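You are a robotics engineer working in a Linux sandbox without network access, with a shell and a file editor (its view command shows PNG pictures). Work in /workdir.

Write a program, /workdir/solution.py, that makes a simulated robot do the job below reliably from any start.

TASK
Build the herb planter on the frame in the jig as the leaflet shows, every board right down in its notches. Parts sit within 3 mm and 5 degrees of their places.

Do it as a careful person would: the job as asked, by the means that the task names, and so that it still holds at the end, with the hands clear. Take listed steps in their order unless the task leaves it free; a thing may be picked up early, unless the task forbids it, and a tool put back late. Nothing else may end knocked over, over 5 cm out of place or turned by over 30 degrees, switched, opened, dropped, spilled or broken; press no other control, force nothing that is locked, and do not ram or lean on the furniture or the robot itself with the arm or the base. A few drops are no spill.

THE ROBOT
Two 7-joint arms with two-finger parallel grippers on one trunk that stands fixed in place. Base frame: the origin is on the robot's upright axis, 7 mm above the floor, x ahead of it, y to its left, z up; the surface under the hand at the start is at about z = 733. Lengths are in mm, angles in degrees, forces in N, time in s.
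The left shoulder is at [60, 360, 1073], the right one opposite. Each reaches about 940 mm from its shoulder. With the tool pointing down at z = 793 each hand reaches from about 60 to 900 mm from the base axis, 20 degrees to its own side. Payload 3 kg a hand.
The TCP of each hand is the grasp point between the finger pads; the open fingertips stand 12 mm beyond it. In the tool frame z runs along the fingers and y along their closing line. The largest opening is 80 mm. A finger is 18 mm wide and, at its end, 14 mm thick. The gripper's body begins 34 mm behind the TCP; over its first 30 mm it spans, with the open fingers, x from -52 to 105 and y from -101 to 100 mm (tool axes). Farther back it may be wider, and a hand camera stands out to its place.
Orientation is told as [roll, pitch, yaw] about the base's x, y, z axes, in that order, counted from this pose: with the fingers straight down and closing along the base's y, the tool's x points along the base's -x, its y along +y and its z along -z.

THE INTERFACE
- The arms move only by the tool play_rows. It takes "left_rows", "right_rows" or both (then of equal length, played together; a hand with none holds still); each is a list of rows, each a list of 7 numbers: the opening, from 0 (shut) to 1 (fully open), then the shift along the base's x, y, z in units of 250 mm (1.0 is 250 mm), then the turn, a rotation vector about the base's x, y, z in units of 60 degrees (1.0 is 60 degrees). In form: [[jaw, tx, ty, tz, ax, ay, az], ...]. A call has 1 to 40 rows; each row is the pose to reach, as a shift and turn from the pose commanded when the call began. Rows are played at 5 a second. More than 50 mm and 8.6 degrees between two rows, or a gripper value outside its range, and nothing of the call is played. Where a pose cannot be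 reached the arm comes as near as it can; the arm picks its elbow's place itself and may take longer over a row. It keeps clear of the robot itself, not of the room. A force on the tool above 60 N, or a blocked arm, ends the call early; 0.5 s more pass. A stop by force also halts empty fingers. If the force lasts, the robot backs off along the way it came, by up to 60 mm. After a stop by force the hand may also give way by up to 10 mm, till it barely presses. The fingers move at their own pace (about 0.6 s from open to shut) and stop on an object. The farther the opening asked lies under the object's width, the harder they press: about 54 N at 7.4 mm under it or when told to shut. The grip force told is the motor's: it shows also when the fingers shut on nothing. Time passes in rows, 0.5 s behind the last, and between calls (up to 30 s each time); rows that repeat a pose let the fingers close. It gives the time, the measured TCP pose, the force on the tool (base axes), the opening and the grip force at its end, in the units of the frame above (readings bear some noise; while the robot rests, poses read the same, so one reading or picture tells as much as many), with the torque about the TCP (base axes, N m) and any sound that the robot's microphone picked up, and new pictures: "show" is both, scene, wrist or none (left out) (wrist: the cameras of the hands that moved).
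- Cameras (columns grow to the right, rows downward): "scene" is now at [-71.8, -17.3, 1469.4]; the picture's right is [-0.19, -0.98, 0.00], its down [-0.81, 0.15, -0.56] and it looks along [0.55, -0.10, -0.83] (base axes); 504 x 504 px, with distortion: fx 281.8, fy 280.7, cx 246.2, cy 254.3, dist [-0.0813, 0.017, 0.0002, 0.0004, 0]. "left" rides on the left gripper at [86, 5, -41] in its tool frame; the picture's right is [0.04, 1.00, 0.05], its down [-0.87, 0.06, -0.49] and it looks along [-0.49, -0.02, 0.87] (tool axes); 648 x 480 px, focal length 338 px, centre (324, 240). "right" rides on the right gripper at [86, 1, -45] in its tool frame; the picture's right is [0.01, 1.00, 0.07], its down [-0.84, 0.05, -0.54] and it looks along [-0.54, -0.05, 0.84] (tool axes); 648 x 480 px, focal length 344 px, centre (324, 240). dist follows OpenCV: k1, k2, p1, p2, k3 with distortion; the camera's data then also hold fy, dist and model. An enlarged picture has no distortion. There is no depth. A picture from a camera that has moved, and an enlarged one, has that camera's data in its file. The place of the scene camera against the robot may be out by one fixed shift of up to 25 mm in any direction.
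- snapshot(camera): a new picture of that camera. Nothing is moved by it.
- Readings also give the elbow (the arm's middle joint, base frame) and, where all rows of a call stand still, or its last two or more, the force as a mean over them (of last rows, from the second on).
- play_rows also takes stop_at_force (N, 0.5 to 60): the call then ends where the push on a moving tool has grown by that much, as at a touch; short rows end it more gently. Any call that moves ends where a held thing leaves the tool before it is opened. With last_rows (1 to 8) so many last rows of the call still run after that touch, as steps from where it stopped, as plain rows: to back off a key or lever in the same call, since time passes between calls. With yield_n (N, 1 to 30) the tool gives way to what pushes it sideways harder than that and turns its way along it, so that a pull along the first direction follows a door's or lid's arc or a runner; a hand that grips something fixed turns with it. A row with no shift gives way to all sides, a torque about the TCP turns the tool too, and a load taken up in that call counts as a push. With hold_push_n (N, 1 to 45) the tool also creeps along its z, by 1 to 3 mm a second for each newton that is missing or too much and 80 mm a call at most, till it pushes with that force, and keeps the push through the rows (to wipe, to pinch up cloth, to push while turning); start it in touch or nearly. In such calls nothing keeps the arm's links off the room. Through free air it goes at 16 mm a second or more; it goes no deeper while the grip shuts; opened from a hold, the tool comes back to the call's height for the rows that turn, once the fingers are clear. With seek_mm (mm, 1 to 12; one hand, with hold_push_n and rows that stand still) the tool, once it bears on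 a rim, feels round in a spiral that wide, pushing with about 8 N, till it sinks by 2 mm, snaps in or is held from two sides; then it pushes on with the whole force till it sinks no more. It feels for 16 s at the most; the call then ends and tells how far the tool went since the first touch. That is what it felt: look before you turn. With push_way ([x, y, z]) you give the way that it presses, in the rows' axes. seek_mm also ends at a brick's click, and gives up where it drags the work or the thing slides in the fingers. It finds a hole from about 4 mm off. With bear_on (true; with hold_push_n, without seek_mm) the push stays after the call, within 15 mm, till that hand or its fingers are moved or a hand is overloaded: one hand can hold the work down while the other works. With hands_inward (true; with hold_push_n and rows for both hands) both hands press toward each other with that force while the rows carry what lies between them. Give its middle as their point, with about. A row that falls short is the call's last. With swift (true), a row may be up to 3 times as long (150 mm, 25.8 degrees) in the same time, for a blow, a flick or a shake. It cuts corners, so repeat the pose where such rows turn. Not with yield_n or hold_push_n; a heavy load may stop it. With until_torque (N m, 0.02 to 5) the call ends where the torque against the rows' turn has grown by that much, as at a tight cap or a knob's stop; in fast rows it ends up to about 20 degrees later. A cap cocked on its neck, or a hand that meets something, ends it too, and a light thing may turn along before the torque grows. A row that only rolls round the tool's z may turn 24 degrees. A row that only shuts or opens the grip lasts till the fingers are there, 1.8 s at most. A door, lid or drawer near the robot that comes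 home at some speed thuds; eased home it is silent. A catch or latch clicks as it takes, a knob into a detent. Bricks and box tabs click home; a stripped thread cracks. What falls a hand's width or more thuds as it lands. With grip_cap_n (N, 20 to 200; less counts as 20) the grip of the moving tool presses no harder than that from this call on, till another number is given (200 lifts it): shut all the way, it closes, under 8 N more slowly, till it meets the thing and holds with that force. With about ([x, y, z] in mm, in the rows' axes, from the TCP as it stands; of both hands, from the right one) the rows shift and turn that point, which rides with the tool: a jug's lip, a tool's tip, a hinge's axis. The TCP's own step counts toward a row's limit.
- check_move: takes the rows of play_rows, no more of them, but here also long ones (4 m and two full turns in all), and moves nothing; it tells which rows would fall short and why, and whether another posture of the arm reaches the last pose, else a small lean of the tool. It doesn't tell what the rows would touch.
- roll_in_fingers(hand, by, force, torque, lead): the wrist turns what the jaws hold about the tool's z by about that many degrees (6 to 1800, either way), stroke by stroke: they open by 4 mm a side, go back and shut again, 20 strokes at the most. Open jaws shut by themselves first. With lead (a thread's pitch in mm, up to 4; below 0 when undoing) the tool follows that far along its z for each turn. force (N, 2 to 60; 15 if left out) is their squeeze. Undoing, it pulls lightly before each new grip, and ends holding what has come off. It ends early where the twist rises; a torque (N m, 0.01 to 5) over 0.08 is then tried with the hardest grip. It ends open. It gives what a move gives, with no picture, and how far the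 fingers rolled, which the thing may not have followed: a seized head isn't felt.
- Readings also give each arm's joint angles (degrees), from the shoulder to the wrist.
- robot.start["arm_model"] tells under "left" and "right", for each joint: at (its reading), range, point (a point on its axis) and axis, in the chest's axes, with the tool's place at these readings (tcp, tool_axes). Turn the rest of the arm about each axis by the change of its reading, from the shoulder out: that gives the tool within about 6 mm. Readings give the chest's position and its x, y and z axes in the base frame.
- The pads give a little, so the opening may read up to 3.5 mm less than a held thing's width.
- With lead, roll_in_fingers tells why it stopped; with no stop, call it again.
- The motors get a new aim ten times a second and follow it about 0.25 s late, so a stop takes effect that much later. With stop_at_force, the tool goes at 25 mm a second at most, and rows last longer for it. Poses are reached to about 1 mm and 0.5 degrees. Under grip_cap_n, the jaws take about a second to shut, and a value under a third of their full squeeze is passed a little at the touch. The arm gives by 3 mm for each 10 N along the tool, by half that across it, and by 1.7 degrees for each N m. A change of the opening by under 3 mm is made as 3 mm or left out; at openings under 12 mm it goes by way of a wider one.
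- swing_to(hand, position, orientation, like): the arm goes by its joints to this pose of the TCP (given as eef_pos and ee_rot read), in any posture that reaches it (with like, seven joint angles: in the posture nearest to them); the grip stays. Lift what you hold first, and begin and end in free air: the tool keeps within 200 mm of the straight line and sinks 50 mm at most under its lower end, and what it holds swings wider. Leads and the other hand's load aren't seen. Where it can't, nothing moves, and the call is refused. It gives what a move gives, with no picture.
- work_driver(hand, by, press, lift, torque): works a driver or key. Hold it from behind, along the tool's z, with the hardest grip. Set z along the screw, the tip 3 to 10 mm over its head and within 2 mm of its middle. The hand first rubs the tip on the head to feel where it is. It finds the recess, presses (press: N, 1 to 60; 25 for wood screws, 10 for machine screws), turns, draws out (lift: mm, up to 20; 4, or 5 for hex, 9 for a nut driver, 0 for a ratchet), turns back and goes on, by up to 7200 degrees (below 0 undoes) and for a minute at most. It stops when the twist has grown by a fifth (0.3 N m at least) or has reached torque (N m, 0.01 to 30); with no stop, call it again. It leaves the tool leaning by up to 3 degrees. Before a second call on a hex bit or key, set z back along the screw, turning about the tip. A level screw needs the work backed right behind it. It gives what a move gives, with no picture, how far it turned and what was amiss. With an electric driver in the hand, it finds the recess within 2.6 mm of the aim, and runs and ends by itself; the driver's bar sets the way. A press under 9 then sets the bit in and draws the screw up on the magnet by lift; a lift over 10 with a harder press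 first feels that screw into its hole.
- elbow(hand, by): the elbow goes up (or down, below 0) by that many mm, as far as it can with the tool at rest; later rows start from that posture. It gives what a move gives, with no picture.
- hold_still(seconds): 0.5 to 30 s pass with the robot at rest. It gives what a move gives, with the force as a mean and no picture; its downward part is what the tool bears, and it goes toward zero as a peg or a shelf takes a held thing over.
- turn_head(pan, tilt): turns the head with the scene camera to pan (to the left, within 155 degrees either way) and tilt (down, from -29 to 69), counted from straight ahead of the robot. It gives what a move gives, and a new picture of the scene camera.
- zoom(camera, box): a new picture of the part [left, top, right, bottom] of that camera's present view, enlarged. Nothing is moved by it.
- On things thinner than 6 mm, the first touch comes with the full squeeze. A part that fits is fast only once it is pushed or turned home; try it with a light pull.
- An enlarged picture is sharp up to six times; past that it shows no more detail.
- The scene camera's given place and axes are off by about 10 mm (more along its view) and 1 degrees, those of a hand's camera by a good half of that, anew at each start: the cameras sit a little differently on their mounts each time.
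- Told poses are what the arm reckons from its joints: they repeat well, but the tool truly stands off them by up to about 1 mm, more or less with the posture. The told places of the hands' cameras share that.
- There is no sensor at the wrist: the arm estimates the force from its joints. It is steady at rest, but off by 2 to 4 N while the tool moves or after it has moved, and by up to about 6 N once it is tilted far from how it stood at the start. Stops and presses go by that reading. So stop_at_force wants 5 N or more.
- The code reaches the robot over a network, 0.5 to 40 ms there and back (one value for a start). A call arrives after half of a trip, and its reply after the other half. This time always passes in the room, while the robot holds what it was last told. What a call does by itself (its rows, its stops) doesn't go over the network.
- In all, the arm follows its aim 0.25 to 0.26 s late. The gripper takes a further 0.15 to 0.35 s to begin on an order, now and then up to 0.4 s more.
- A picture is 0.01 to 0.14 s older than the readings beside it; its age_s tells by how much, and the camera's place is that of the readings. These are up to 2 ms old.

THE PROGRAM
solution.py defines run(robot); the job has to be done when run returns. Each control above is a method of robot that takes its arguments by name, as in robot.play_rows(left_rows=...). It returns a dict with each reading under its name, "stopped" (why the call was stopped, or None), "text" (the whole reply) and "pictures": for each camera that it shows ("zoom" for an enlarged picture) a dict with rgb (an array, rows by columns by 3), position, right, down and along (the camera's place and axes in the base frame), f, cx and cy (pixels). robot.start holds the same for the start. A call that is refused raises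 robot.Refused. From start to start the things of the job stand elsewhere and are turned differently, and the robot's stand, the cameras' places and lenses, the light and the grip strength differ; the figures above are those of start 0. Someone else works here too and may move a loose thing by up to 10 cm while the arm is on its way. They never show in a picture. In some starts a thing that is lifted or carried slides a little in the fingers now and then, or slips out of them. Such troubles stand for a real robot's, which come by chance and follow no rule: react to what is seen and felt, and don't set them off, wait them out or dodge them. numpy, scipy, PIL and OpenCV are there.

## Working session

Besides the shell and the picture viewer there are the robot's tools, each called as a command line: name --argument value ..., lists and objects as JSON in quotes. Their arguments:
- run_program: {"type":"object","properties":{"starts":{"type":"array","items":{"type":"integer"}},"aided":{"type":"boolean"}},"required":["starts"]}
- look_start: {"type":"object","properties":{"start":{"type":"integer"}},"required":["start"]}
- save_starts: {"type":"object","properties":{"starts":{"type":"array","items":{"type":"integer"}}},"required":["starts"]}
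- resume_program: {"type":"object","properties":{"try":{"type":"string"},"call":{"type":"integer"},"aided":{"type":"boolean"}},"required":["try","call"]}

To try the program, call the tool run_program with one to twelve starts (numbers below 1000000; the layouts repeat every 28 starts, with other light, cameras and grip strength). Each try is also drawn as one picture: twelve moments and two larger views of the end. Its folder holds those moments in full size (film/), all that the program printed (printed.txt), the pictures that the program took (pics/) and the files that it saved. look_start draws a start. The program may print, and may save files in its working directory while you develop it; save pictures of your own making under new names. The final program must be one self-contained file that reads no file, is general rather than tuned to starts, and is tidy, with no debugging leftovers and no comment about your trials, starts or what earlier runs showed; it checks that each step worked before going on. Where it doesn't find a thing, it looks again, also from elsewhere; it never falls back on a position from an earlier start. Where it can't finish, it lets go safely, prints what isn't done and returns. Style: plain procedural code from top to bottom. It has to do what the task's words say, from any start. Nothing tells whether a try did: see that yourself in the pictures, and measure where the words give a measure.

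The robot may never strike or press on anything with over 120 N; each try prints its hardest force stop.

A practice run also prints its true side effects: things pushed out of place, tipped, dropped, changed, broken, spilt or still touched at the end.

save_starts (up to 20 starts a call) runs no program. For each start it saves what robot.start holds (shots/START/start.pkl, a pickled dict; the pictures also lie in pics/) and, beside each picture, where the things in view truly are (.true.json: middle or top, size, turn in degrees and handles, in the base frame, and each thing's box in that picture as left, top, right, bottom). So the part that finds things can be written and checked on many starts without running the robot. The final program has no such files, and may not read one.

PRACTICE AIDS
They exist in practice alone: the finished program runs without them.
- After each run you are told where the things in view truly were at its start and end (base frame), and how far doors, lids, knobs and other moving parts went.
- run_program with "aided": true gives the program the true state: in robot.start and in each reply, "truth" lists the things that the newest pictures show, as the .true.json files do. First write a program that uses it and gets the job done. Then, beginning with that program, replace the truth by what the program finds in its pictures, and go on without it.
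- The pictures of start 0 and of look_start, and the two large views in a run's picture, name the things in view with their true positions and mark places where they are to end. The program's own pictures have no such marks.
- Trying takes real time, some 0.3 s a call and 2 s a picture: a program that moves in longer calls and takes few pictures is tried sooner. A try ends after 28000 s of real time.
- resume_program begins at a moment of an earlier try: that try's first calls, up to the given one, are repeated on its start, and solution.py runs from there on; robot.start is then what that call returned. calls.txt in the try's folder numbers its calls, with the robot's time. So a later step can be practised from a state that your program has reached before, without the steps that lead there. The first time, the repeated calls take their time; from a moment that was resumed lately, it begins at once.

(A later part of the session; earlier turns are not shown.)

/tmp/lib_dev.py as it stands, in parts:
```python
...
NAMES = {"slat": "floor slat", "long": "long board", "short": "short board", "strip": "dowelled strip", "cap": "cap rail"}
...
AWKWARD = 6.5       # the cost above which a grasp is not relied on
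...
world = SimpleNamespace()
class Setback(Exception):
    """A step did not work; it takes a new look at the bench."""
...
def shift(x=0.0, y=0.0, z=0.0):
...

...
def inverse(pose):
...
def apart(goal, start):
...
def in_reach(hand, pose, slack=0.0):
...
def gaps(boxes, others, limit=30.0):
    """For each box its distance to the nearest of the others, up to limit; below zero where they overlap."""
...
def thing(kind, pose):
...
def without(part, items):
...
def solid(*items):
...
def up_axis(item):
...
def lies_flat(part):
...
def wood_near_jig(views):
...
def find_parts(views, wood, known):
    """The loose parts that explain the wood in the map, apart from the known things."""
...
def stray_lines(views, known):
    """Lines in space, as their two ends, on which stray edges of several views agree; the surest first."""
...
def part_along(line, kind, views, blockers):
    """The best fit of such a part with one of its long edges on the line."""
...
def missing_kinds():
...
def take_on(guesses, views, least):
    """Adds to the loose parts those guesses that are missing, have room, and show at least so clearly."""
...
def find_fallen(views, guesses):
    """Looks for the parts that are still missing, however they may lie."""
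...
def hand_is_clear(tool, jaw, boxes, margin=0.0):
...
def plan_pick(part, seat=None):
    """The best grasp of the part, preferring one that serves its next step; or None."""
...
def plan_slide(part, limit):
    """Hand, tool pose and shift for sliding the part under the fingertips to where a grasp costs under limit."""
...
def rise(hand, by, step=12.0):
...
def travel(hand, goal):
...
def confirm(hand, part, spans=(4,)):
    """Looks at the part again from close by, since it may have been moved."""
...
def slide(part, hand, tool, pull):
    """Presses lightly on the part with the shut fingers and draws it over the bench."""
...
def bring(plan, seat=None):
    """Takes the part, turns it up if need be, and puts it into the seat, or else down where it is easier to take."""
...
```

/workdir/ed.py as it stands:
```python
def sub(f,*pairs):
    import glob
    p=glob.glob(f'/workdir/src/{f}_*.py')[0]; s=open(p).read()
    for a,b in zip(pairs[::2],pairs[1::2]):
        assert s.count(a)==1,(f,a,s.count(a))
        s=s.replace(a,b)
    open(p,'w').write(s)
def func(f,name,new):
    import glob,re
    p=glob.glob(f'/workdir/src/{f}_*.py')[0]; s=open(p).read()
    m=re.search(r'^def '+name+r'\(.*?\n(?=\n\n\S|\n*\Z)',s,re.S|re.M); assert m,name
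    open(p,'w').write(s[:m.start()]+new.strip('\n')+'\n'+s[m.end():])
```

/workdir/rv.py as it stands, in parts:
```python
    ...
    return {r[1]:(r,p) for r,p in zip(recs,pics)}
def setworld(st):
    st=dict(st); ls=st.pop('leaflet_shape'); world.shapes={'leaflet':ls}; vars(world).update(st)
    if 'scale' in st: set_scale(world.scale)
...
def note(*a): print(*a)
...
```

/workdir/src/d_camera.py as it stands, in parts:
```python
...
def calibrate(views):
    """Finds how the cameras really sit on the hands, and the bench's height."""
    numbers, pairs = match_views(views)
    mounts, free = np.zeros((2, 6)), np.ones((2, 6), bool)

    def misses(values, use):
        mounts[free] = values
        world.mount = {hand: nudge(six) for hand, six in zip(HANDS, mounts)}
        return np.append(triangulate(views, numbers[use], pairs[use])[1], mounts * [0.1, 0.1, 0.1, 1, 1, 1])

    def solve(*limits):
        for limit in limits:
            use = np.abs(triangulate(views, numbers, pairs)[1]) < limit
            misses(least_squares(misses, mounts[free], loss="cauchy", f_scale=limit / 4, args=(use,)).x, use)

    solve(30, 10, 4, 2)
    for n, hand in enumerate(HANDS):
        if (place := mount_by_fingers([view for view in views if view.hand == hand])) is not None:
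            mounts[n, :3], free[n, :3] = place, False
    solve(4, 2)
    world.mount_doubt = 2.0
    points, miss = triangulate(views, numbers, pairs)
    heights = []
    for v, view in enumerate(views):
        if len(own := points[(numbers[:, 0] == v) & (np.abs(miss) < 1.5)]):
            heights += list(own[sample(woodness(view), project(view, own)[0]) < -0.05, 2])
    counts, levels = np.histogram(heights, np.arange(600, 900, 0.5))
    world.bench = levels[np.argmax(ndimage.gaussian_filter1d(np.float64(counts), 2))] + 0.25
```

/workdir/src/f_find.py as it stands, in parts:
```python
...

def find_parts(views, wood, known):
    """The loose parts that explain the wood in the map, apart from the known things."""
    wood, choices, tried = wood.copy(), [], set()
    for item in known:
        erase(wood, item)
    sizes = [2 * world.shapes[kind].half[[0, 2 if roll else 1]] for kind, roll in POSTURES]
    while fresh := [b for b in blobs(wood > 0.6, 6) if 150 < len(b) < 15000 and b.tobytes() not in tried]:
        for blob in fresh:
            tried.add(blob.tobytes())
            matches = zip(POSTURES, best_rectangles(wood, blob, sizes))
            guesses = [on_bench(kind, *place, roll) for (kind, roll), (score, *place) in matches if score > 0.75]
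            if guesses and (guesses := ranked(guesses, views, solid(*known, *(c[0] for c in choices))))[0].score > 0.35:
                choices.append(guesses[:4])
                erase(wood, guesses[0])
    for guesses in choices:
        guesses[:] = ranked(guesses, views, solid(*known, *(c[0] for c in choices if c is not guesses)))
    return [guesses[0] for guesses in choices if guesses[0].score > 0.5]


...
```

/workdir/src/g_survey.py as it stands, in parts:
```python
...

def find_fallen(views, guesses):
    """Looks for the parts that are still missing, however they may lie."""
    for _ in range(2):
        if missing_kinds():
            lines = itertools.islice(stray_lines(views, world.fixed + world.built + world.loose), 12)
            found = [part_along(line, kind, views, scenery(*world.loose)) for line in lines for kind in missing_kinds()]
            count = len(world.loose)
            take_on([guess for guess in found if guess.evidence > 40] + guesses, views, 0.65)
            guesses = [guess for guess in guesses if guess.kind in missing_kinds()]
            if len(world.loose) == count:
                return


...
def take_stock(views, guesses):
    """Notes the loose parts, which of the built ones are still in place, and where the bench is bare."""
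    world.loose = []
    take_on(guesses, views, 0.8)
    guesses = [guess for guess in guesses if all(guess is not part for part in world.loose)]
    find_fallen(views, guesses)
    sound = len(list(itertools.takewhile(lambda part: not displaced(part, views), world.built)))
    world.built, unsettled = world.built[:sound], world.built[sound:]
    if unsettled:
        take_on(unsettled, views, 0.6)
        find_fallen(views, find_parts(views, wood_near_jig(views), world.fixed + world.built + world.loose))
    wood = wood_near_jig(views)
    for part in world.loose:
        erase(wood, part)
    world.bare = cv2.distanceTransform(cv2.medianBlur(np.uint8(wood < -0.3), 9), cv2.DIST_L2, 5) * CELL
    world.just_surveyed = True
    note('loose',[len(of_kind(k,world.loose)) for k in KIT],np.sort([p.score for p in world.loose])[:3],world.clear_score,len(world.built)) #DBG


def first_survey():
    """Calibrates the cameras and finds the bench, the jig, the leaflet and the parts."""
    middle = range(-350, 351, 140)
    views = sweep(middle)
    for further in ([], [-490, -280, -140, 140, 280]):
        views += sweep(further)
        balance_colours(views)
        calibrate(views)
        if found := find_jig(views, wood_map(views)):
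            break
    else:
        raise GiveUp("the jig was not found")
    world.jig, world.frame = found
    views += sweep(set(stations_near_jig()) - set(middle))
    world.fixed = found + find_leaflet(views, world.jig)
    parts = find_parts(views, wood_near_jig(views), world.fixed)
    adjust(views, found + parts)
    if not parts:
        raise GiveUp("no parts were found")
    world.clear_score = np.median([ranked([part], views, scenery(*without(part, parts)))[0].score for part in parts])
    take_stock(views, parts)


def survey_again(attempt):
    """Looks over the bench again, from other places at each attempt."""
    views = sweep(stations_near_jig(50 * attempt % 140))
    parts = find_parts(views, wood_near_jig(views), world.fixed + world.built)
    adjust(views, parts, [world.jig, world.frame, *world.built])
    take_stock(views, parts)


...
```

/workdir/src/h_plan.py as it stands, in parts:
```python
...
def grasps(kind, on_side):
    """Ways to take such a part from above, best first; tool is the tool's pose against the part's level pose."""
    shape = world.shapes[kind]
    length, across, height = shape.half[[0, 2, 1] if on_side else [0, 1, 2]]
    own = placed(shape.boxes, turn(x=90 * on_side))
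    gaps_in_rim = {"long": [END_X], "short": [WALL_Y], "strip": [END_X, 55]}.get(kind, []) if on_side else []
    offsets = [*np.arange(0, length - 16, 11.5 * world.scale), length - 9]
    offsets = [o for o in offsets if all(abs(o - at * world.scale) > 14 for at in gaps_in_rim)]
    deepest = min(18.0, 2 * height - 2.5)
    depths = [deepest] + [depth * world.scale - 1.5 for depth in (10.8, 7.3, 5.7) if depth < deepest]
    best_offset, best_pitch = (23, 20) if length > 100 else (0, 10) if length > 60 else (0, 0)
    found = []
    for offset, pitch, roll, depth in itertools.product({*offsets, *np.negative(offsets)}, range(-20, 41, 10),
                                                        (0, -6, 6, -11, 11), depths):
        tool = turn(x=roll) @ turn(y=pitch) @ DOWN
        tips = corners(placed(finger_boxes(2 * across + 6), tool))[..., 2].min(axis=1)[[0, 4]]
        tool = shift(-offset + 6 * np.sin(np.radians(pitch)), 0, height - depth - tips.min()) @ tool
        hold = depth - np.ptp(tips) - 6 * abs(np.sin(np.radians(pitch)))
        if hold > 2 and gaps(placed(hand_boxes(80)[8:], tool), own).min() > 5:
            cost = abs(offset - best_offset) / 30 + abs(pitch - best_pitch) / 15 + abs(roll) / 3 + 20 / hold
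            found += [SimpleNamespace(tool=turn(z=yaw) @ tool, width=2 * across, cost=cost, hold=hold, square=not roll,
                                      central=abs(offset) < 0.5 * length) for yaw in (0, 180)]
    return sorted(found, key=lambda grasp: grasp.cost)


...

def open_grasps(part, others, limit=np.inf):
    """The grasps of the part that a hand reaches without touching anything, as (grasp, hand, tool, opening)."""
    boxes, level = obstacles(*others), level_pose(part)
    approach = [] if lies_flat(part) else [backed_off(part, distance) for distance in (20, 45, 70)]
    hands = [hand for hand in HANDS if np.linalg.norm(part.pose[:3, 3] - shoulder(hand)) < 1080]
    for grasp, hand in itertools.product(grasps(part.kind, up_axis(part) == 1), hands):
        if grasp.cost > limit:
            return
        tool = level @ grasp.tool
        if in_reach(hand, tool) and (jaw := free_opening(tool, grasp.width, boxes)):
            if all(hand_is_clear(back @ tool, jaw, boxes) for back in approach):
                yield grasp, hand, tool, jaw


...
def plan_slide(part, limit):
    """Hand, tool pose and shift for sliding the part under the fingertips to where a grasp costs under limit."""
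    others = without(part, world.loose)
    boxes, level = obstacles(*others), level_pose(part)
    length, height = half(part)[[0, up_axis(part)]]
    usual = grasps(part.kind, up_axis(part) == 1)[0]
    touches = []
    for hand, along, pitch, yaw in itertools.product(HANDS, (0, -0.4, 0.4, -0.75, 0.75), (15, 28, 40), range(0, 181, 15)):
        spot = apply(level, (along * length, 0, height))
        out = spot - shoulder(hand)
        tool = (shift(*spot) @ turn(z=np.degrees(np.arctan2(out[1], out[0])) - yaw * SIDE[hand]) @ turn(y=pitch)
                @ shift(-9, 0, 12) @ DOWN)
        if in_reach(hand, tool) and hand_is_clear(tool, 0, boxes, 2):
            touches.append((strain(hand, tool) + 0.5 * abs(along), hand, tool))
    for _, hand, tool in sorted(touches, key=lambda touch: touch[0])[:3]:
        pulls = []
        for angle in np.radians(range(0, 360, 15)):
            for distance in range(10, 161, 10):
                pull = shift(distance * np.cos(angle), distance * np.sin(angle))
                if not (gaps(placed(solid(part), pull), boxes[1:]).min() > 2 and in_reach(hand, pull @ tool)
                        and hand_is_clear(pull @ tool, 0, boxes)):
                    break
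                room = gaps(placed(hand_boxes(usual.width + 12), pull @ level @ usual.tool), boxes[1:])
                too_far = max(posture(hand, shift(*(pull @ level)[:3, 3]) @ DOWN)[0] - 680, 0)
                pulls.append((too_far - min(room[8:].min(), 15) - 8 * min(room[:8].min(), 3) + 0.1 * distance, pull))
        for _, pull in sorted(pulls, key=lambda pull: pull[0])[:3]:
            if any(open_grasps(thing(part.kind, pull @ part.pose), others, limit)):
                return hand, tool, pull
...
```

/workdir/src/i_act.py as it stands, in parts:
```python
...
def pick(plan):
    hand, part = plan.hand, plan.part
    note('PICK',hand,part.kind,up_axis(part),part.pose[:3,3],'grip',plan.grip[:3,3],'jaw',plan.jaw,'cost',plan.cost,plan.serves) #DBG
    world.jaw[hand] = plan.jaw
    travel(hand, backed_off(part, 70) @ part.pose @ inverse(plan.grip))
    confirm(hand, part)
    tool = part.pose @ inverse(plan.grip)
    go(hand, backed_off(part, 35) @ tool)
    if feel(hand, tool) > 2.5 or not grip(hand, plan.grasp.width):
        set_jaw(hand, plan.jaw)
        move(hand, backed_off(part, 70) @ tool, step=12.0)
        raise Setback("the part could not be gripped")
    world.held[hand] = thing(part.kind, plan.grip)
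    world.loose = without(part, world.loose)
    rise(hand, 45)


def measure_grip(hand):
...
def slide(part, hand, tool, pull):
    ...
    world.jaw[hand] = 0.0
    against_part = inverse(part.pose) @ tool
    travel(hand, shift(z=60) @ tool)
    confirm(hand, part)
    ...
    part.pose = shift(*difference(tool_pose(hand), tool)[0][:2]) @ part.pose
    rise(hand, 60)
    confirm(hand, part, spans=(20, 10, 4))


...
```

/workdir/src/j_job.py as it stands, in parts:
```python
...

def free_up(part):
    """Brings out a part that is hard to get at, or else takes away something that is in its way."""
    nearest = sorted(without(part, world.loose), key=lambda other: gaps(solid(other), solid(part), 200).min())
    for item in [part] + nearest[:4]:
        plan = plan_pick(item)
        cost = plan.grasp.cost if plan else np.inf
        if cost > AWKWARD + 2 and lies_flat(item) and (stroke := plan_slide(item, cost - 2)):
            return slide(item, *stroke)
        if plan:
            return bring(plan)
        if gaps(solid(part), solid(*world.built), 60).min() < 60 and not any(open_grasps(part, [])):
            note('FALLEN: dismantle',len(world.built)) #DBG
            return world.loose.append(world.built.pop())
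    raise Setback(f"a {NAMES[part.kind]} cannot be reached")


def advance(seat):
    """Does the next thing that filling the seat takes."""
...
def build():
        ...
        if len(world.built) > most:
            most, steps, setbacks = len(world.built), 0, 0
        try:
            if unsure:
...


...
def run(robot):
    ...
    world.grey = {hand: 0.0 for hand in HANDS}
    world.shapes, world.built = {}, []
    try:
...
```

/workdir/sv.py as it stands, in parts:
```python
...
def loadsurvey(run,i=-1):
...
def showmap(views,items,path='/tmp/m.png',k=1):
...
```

```bash
cd /workdir && cat > e42.py <<'EOF'
from ed import *
sub('h','''        tool = shift(-offset + 6 * np.sin(np.radians(pitch)), 0, height - depth - tips.min()) @ tool
        hold = depth - np.ptp(tips) - 6 * abs(np.sin(np.radians(pitch)))
''','''        aside = (depth / 2 + tips.min()) * np.tan(np.radians(roll))
        tool = shift(-offset + 6 * np.sin(np.radians(pitch)), aside, height - depth - tips.min()) @ tool
        width = np.abs(tool[1:3, 1]) @ (2 * across, depth)
        hold = depth - np.ptp(tips) - 6 * abs(np.sin(np.radians(pitch)))
''','width=2 * across, cost','width=width, cost',
'''            if all(hand_is_clear(back @ tool, jaw, boxes) for back in approach):
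''','''            if untried(tool) and all(hand_is_clear(back @ tool, jaw, boxes) for back in approach):
''',
'''def open_grasps(part,''','''def untried(tool):
    """Whether this pose differs from those at which the hand has failed lately."""
    return all(np.any(np.greater(apart(tool, failed), (30, 15))) for failed in world.failed)


def open_grasps(part,''',
'''        if in_reach(hand, tool) and hand_is_clear(tool, 0, boxes, 2):''','''        if in_reach(hand, tool) and hand_is_clear(tool, 0, boxes, 2) and untried(tool):''',
'''    touches = []
''','''    touches, least_gap = [], min(gaps(solid(part), boxes[1:]).min() - 0.5, 5)
''','boxes[1:]).min() > 2 and in_reach','boxes[1:]).min() > least_gap and in_reach')
sub('i','''    world.jaw[hand] = plan.jaw
    travel(''','''    world.jaw[hand] = plan.jaw
    world.failed.append(part.pose @ inverse(plan.grip))     # until it is known to have worked
    travel(''','''    world.held[hand] = thing(part.kind, plan.grip)
    world.loose = without(part, world.loose)
    rise(hand, 45)
''','''    world.held[hand] = thing(part.kind, plan.grip)
    world.loose = without(part, world.loose)
    rise(hand, 45)
    world.failed.pop()
''','''    against_part = inverse(part.pose) @ tool
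''','''    world.failed.append(tool)
    against_part = inverse(part.pose) @ tool
''','''    rise(hand, 60)
    confirm(''','''    rise(hand, 60)
    world.failed.pop()
    confirm(''')
func('j','free_up','''
def free_up(part):
    """Brings out a part that is hard to get at, or else takes away something that is in its way."""
    nearest = [part] + sorted(without(part, world.loose), key=lambda other: gaps(solid(other), solid(part), 200).min())[:4]
    safer = [(item, 2 * AWKWARD) for item in nearest if gaps(solid(item), solid(part)).min() < 25]
    for item, limit in safer + [(item, np.inf) for item in nearest]:
        plan = plan_pick(item)
        cost = plan.grasp.cost if plan else np.inf
        if cost > AWKWARD + 2 and lies_flat(item) and (stroke := plan_slide(item, min(cost - 2, limit))):
            return slide(item, *stroke)
        if cost < limit:
            return bring(plan)
        if gaps(solid(part), solid(*world.built), 60).min() < 60 and not any(open_grasps(part, [])):
            note('FALLEN: dismantle',len(world.built)) #DBG
            return world.loose.append(world.built.pop())
    raise Setback(f"a {NAMES[part.kind]} cannot be reached")
''')
sub('j','most, steps, setbacks = len(world.built), 0, 0','most, steps, setbacks, world.failed = len(world.built), 0, 0, []','world.shapes, world.built = {}, []','world.shapes, world.built, world.failed = {}, [], []')
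EOF
python e42.py; sed -i 's/^def setworld(st):/def setworld(st):\n    world.failed=[]/' rv.py; python mk.py final
cat > t30.py <<'EOF'
from sv import *
ims=[]
for run in sys.argv[1:]:
    V=loadsurvey(run,0); L=world.loose
    P=find_parts(V,wood_near_jig(V),world.fixed); print(run,len(V),len(P))
    for p in L:
        q=min(P,key=lambda q:apart(q.pose,p.pose)[0])
        if apart(q.pose,p.pose)[0]>1.5 or q.kind!=p.kind: print('  ',p.kind,up_axis(p),p.pose[:3,3],'->',q.kind,up_axis(q),q.pose[:3,3],q.score,q.evidence)
    ims.append(showmap(V,P)[60:480,250:1000])
Image.fromarray(np.vstack(ims)).save('/tmp/m.png')
EOF
python t30.py 022_start40 022_start42 022_start45
```

```text
1603 lines
022_start40 25 19
   strip 2 [473.21 -29.77 756.38] -> strip 2 [473.04 -28.08 756.38] 0.5853043789312606 53.71583843571048
   slat 2 [ 532.93 -618.23  754.75] -> slat 2 [ 533.56 -616.44  754.73] 0.5493074012165856 19.364943237234186
022_start42 24 18
   short 2 [627.1   -8.66 752.9 ] -> short 2 [621.59  56.65 752.88] 0.6035676642423105 100.7403877429557
022_start45 22 19
```

View /tmp/m.png

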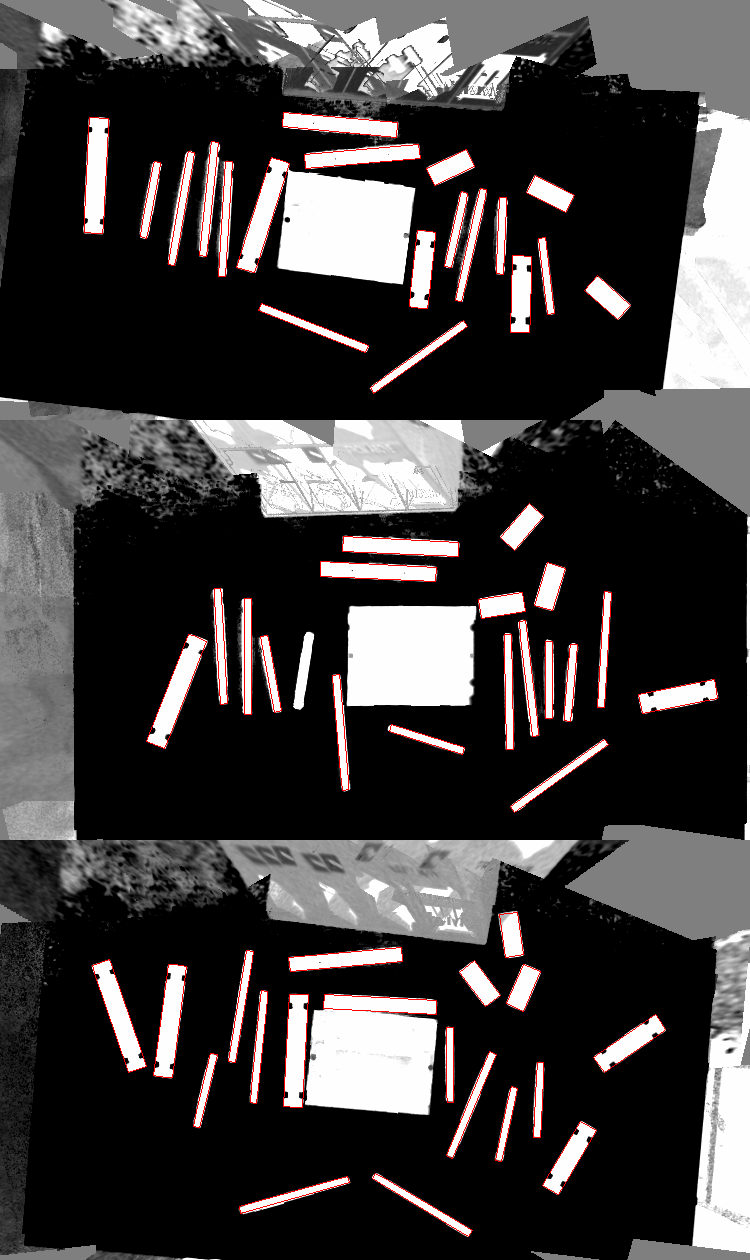

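```bash
cd /workdir && cat > e43.py <<'EOF'
from ed import *
func('g','find_fallen','''
def find_missing(views):
    """Looks for the parts that are still missing, however they may lie."""
    count = -1
    while missing_kinds() and len(world.loose) > count:
        count, known = len(world.loose), world.fixed + world.built + world.loose
        lines = itertools.islice(stray_lines(views, known), 12)
        fallen = [part_along(line, kind, views, solid(*known)) for line in lines for kind in missing_kinds()]
        take_on(find_parts(views, known) + [guess for guess in fallen if guess.evidence > 40], views, 0.65)
''')
sub('g','''    guesses = [guess for guess in guesses if all(guess is not part for part in world.loose)]
    find_fallen(views, guesses)
''','''    find_missing(views)
''','''find_fallen(views, find_parts(views, wood_near_jig(views), world.fixed + world.built + world.loose))''','find_missing(views)',
'find_parts(views, wood_near_jig(views), world.fixed)\n','find_parts(views, world.fixed)\n','find_parts(views, wood_near_jig(views), world.fixed + world.built)','find_parts(views, world.fixed + world.built)')
sub('f','def find_parts(views, wood, known):','def find_parts(views, known):','explain the wood in the map, apart','explain the wood in the views, apart','wood, choices, tried = wood.copy(), [], set()','wood, choices, tried = wood_near_jig(views), [], set()',
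'if guesses[0].score > 0.5]','if guesses[0].score > 0.4]')
EOF
python e43.py; python mk.py final; sed -i 's/find_parts(V,wood_near_jig(V),/find_parts(V,/' t28.py t30.py; sed -i '$d' t28.py; ls -d runs/017_*; cat fs.py
```

```text
1599 lines
runs/017_start10
runs/017_start11
runs/017_start12
runs/017_start13
runs/017_start14
runs/017_start15
runs/017_start16
runs/017_start17
runs/017_start18
runs/017_start19
runs/017_start28
runs/017_start29
# replay of the first survey: python fs.py RUN...
from rv import *
import dev
dev.note=note
def firstviews(run):
    R=runviews(run); ends=[int(l.split()[0]) for l in open(f'/workdir/runs/{run}/log.txt') if ' loose [' in l] or [999]
    ks=[k for k in R if k<=ends[0]]; setworld(R[ks[0]][0][2]); world.shapes={}; world.grey={h:0. for h in HANDS}
    return [mkview(R[k]) for k in ks]
def truths(views):
    out=[]
    for v in views:
        for t in v.truth or []:
            if t['name'] in NAME and all(np.linalg.norm(np.subtract(t['centre'],u['centre']))>4 for u in out): out.append(t)
    return out
def six(m): return np.concatenate(difference(m,np.eye(4)))
def replay(run,verbose=True):
    V=firstviews(run); T=truths(V)
    tb=np.median([t['foot_top_z'][0] for t in T]); ts=np.median([t['size'][0] for t in T if 'long' in t['name']])/240
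    def st(tag): print(f"  {tag:7s} bench {world.bench-tb:5.1f} scale {getattr(world,'scale',0)/ts:.3f}",*[six(world.mount[h]).round(1) for h in HANDS])
    q=[V[:16],[],V[16:]]; dev.sweep=lambda s:q.pop(0) if q else []
    oa,of=dev.adjust,dev.find_parts
    def adj(v,it):
        st('before'); print('   n',len(it),np.array([i.score for i in it[1:]])) if verbose else 0; oa(v,it); st('after')
        if len(it)<5: raise GiveUp('few')
    dev.adjust=adj; print('==',run)
    try:
        dev.first_survey()
        E=[min((p.pose[:3,3]-t['centre'] for p in world.loose if p.kind==NAME[t['name']]),key=np.linalg.norm) for t in T if 'strip' not in t['name']]
        print('  err max',np.abs(E).max(axis=0),'mean',np.mean(E,axis=0),len(world.fixed))
    except GiveUp as e: print('  GIVEUP',e)
    dev.adjust=oa
    return V
if __name__=='__main__':
    for run in sys.argv[1:]: replay(run,False)
```

```bash
cd /workdir && A=($(ls -d runs/017_* | sed 's/runs.//; s/$/:-1/')); (timeout 560 python t28.py ${A[@]:0:6} > /tmp/a.txt 2>&1 & timeout 560 python t28.py ${A[@]:6} > /tmp/b.txt 2>&1; wait); cat /tmp/a.txt /tmp/b.txt | sed 's/np.float64//g; s/\([0-9]\.[0-9][0-9]\)[0-9]*/\1/g; s/  */ /g' | grep -v "^built\|moved"
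```

```text
== 017_start10:-1 18 2
FALLEN long [549.01 277.54 790. ] [-0. -0. -1.] 0.79 311.65
FALLEN long [653.45 -8.99 764.43] [ 0.09 0.98 -0.17] 0.77 293.55
loose [1, 6, 6, 2, 2] [0.63 0.73 0.75] 0.75 2
t 53
== 017_start11:-1 18 2
FALLEN short [ 625.86 -355.31 752.68] [-0. 0.98 0.22] 0.67 158.11
loose [0, 4, 4, 2, 2] [0.68 0.8 0.81] 0.81 7
t 25
== 017_start12:-1 18 3
loose [2, 6, 6, 2, 2] [0.76 0.77 0.78] 0.77 1
t 30
== 017_start13:-1 18 2
FALLEN long [757.13 -38.52 766.95] [ 0.24 -0.97 0.01] 0.87 374.19
FALLEN cap [687.51 -67.53 769.01] [ 0.02 -0.23 0.97] 0.88 182.15
loose [3, 6, 6, 2, 2] [0.83 0.85 0.86] 0.81 0
t 56
== 017_start14:-1 18 3
FALLEN long [ 531.41 -358.66 778.26] [-0. -1. 0.01] 0.85 325.26
FALLEN strip [ 668.12 -229.82 778.65] [ 0. -0.01 1. ] 0.85 248.81
loose [1, 6, 6, 2, 2] [0.69 0.7 0.81] 0.85 2
t 61
== 017_start15:-1 20 3
FALLEN strip [ 696.52 -185.55 777.75] [-0. 1. -0.03] 0.85 244.07
loose [1, 6, 6, 2, 2] [0.81 0.82 0.82] 0.79 2
t 33
== 017_start16:-1 18 2
loose [0, 4, 6, 2, 2] [0.79 0.81 0.82] 0.82 5
t 28
== 017_start17:-1 22 1
loose [3, 6, 6, 2, 2] [0.81 0.81 0.82] 0.84 0
t 24
== 017_start18:-1 19 1
loose [3, 6, 6, 2, 2] [0.72 0.72 0.78] 0.73 0
t 30
== 017_start19:-1 20 2
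FALLEN short [717.77 158.22 758.33] [ 0.1 -0. 0.99] 0.82 357.61
FALLEN strip [691.68 -79.83 774.37] [ 0. -1. 0.] 0.84 178.28
loose [1, 6, 6, 2, 2] [0.78 0.8 0.82] 0.78 2
t 67
== 017_start28:-1 18 6
loose [2, 6, 6, 2, 2] [0.78 0.78 0.79] 0.76 1
t 25
== 017_start29:-1 18 4
loose [0, 2, 4, 2, 2] [0.8 0.82 0.83] 0.78 9
t 18
```

```bash
cd /workdir && python mk.py set=10 drops=2
```

```text
1725 lines
```

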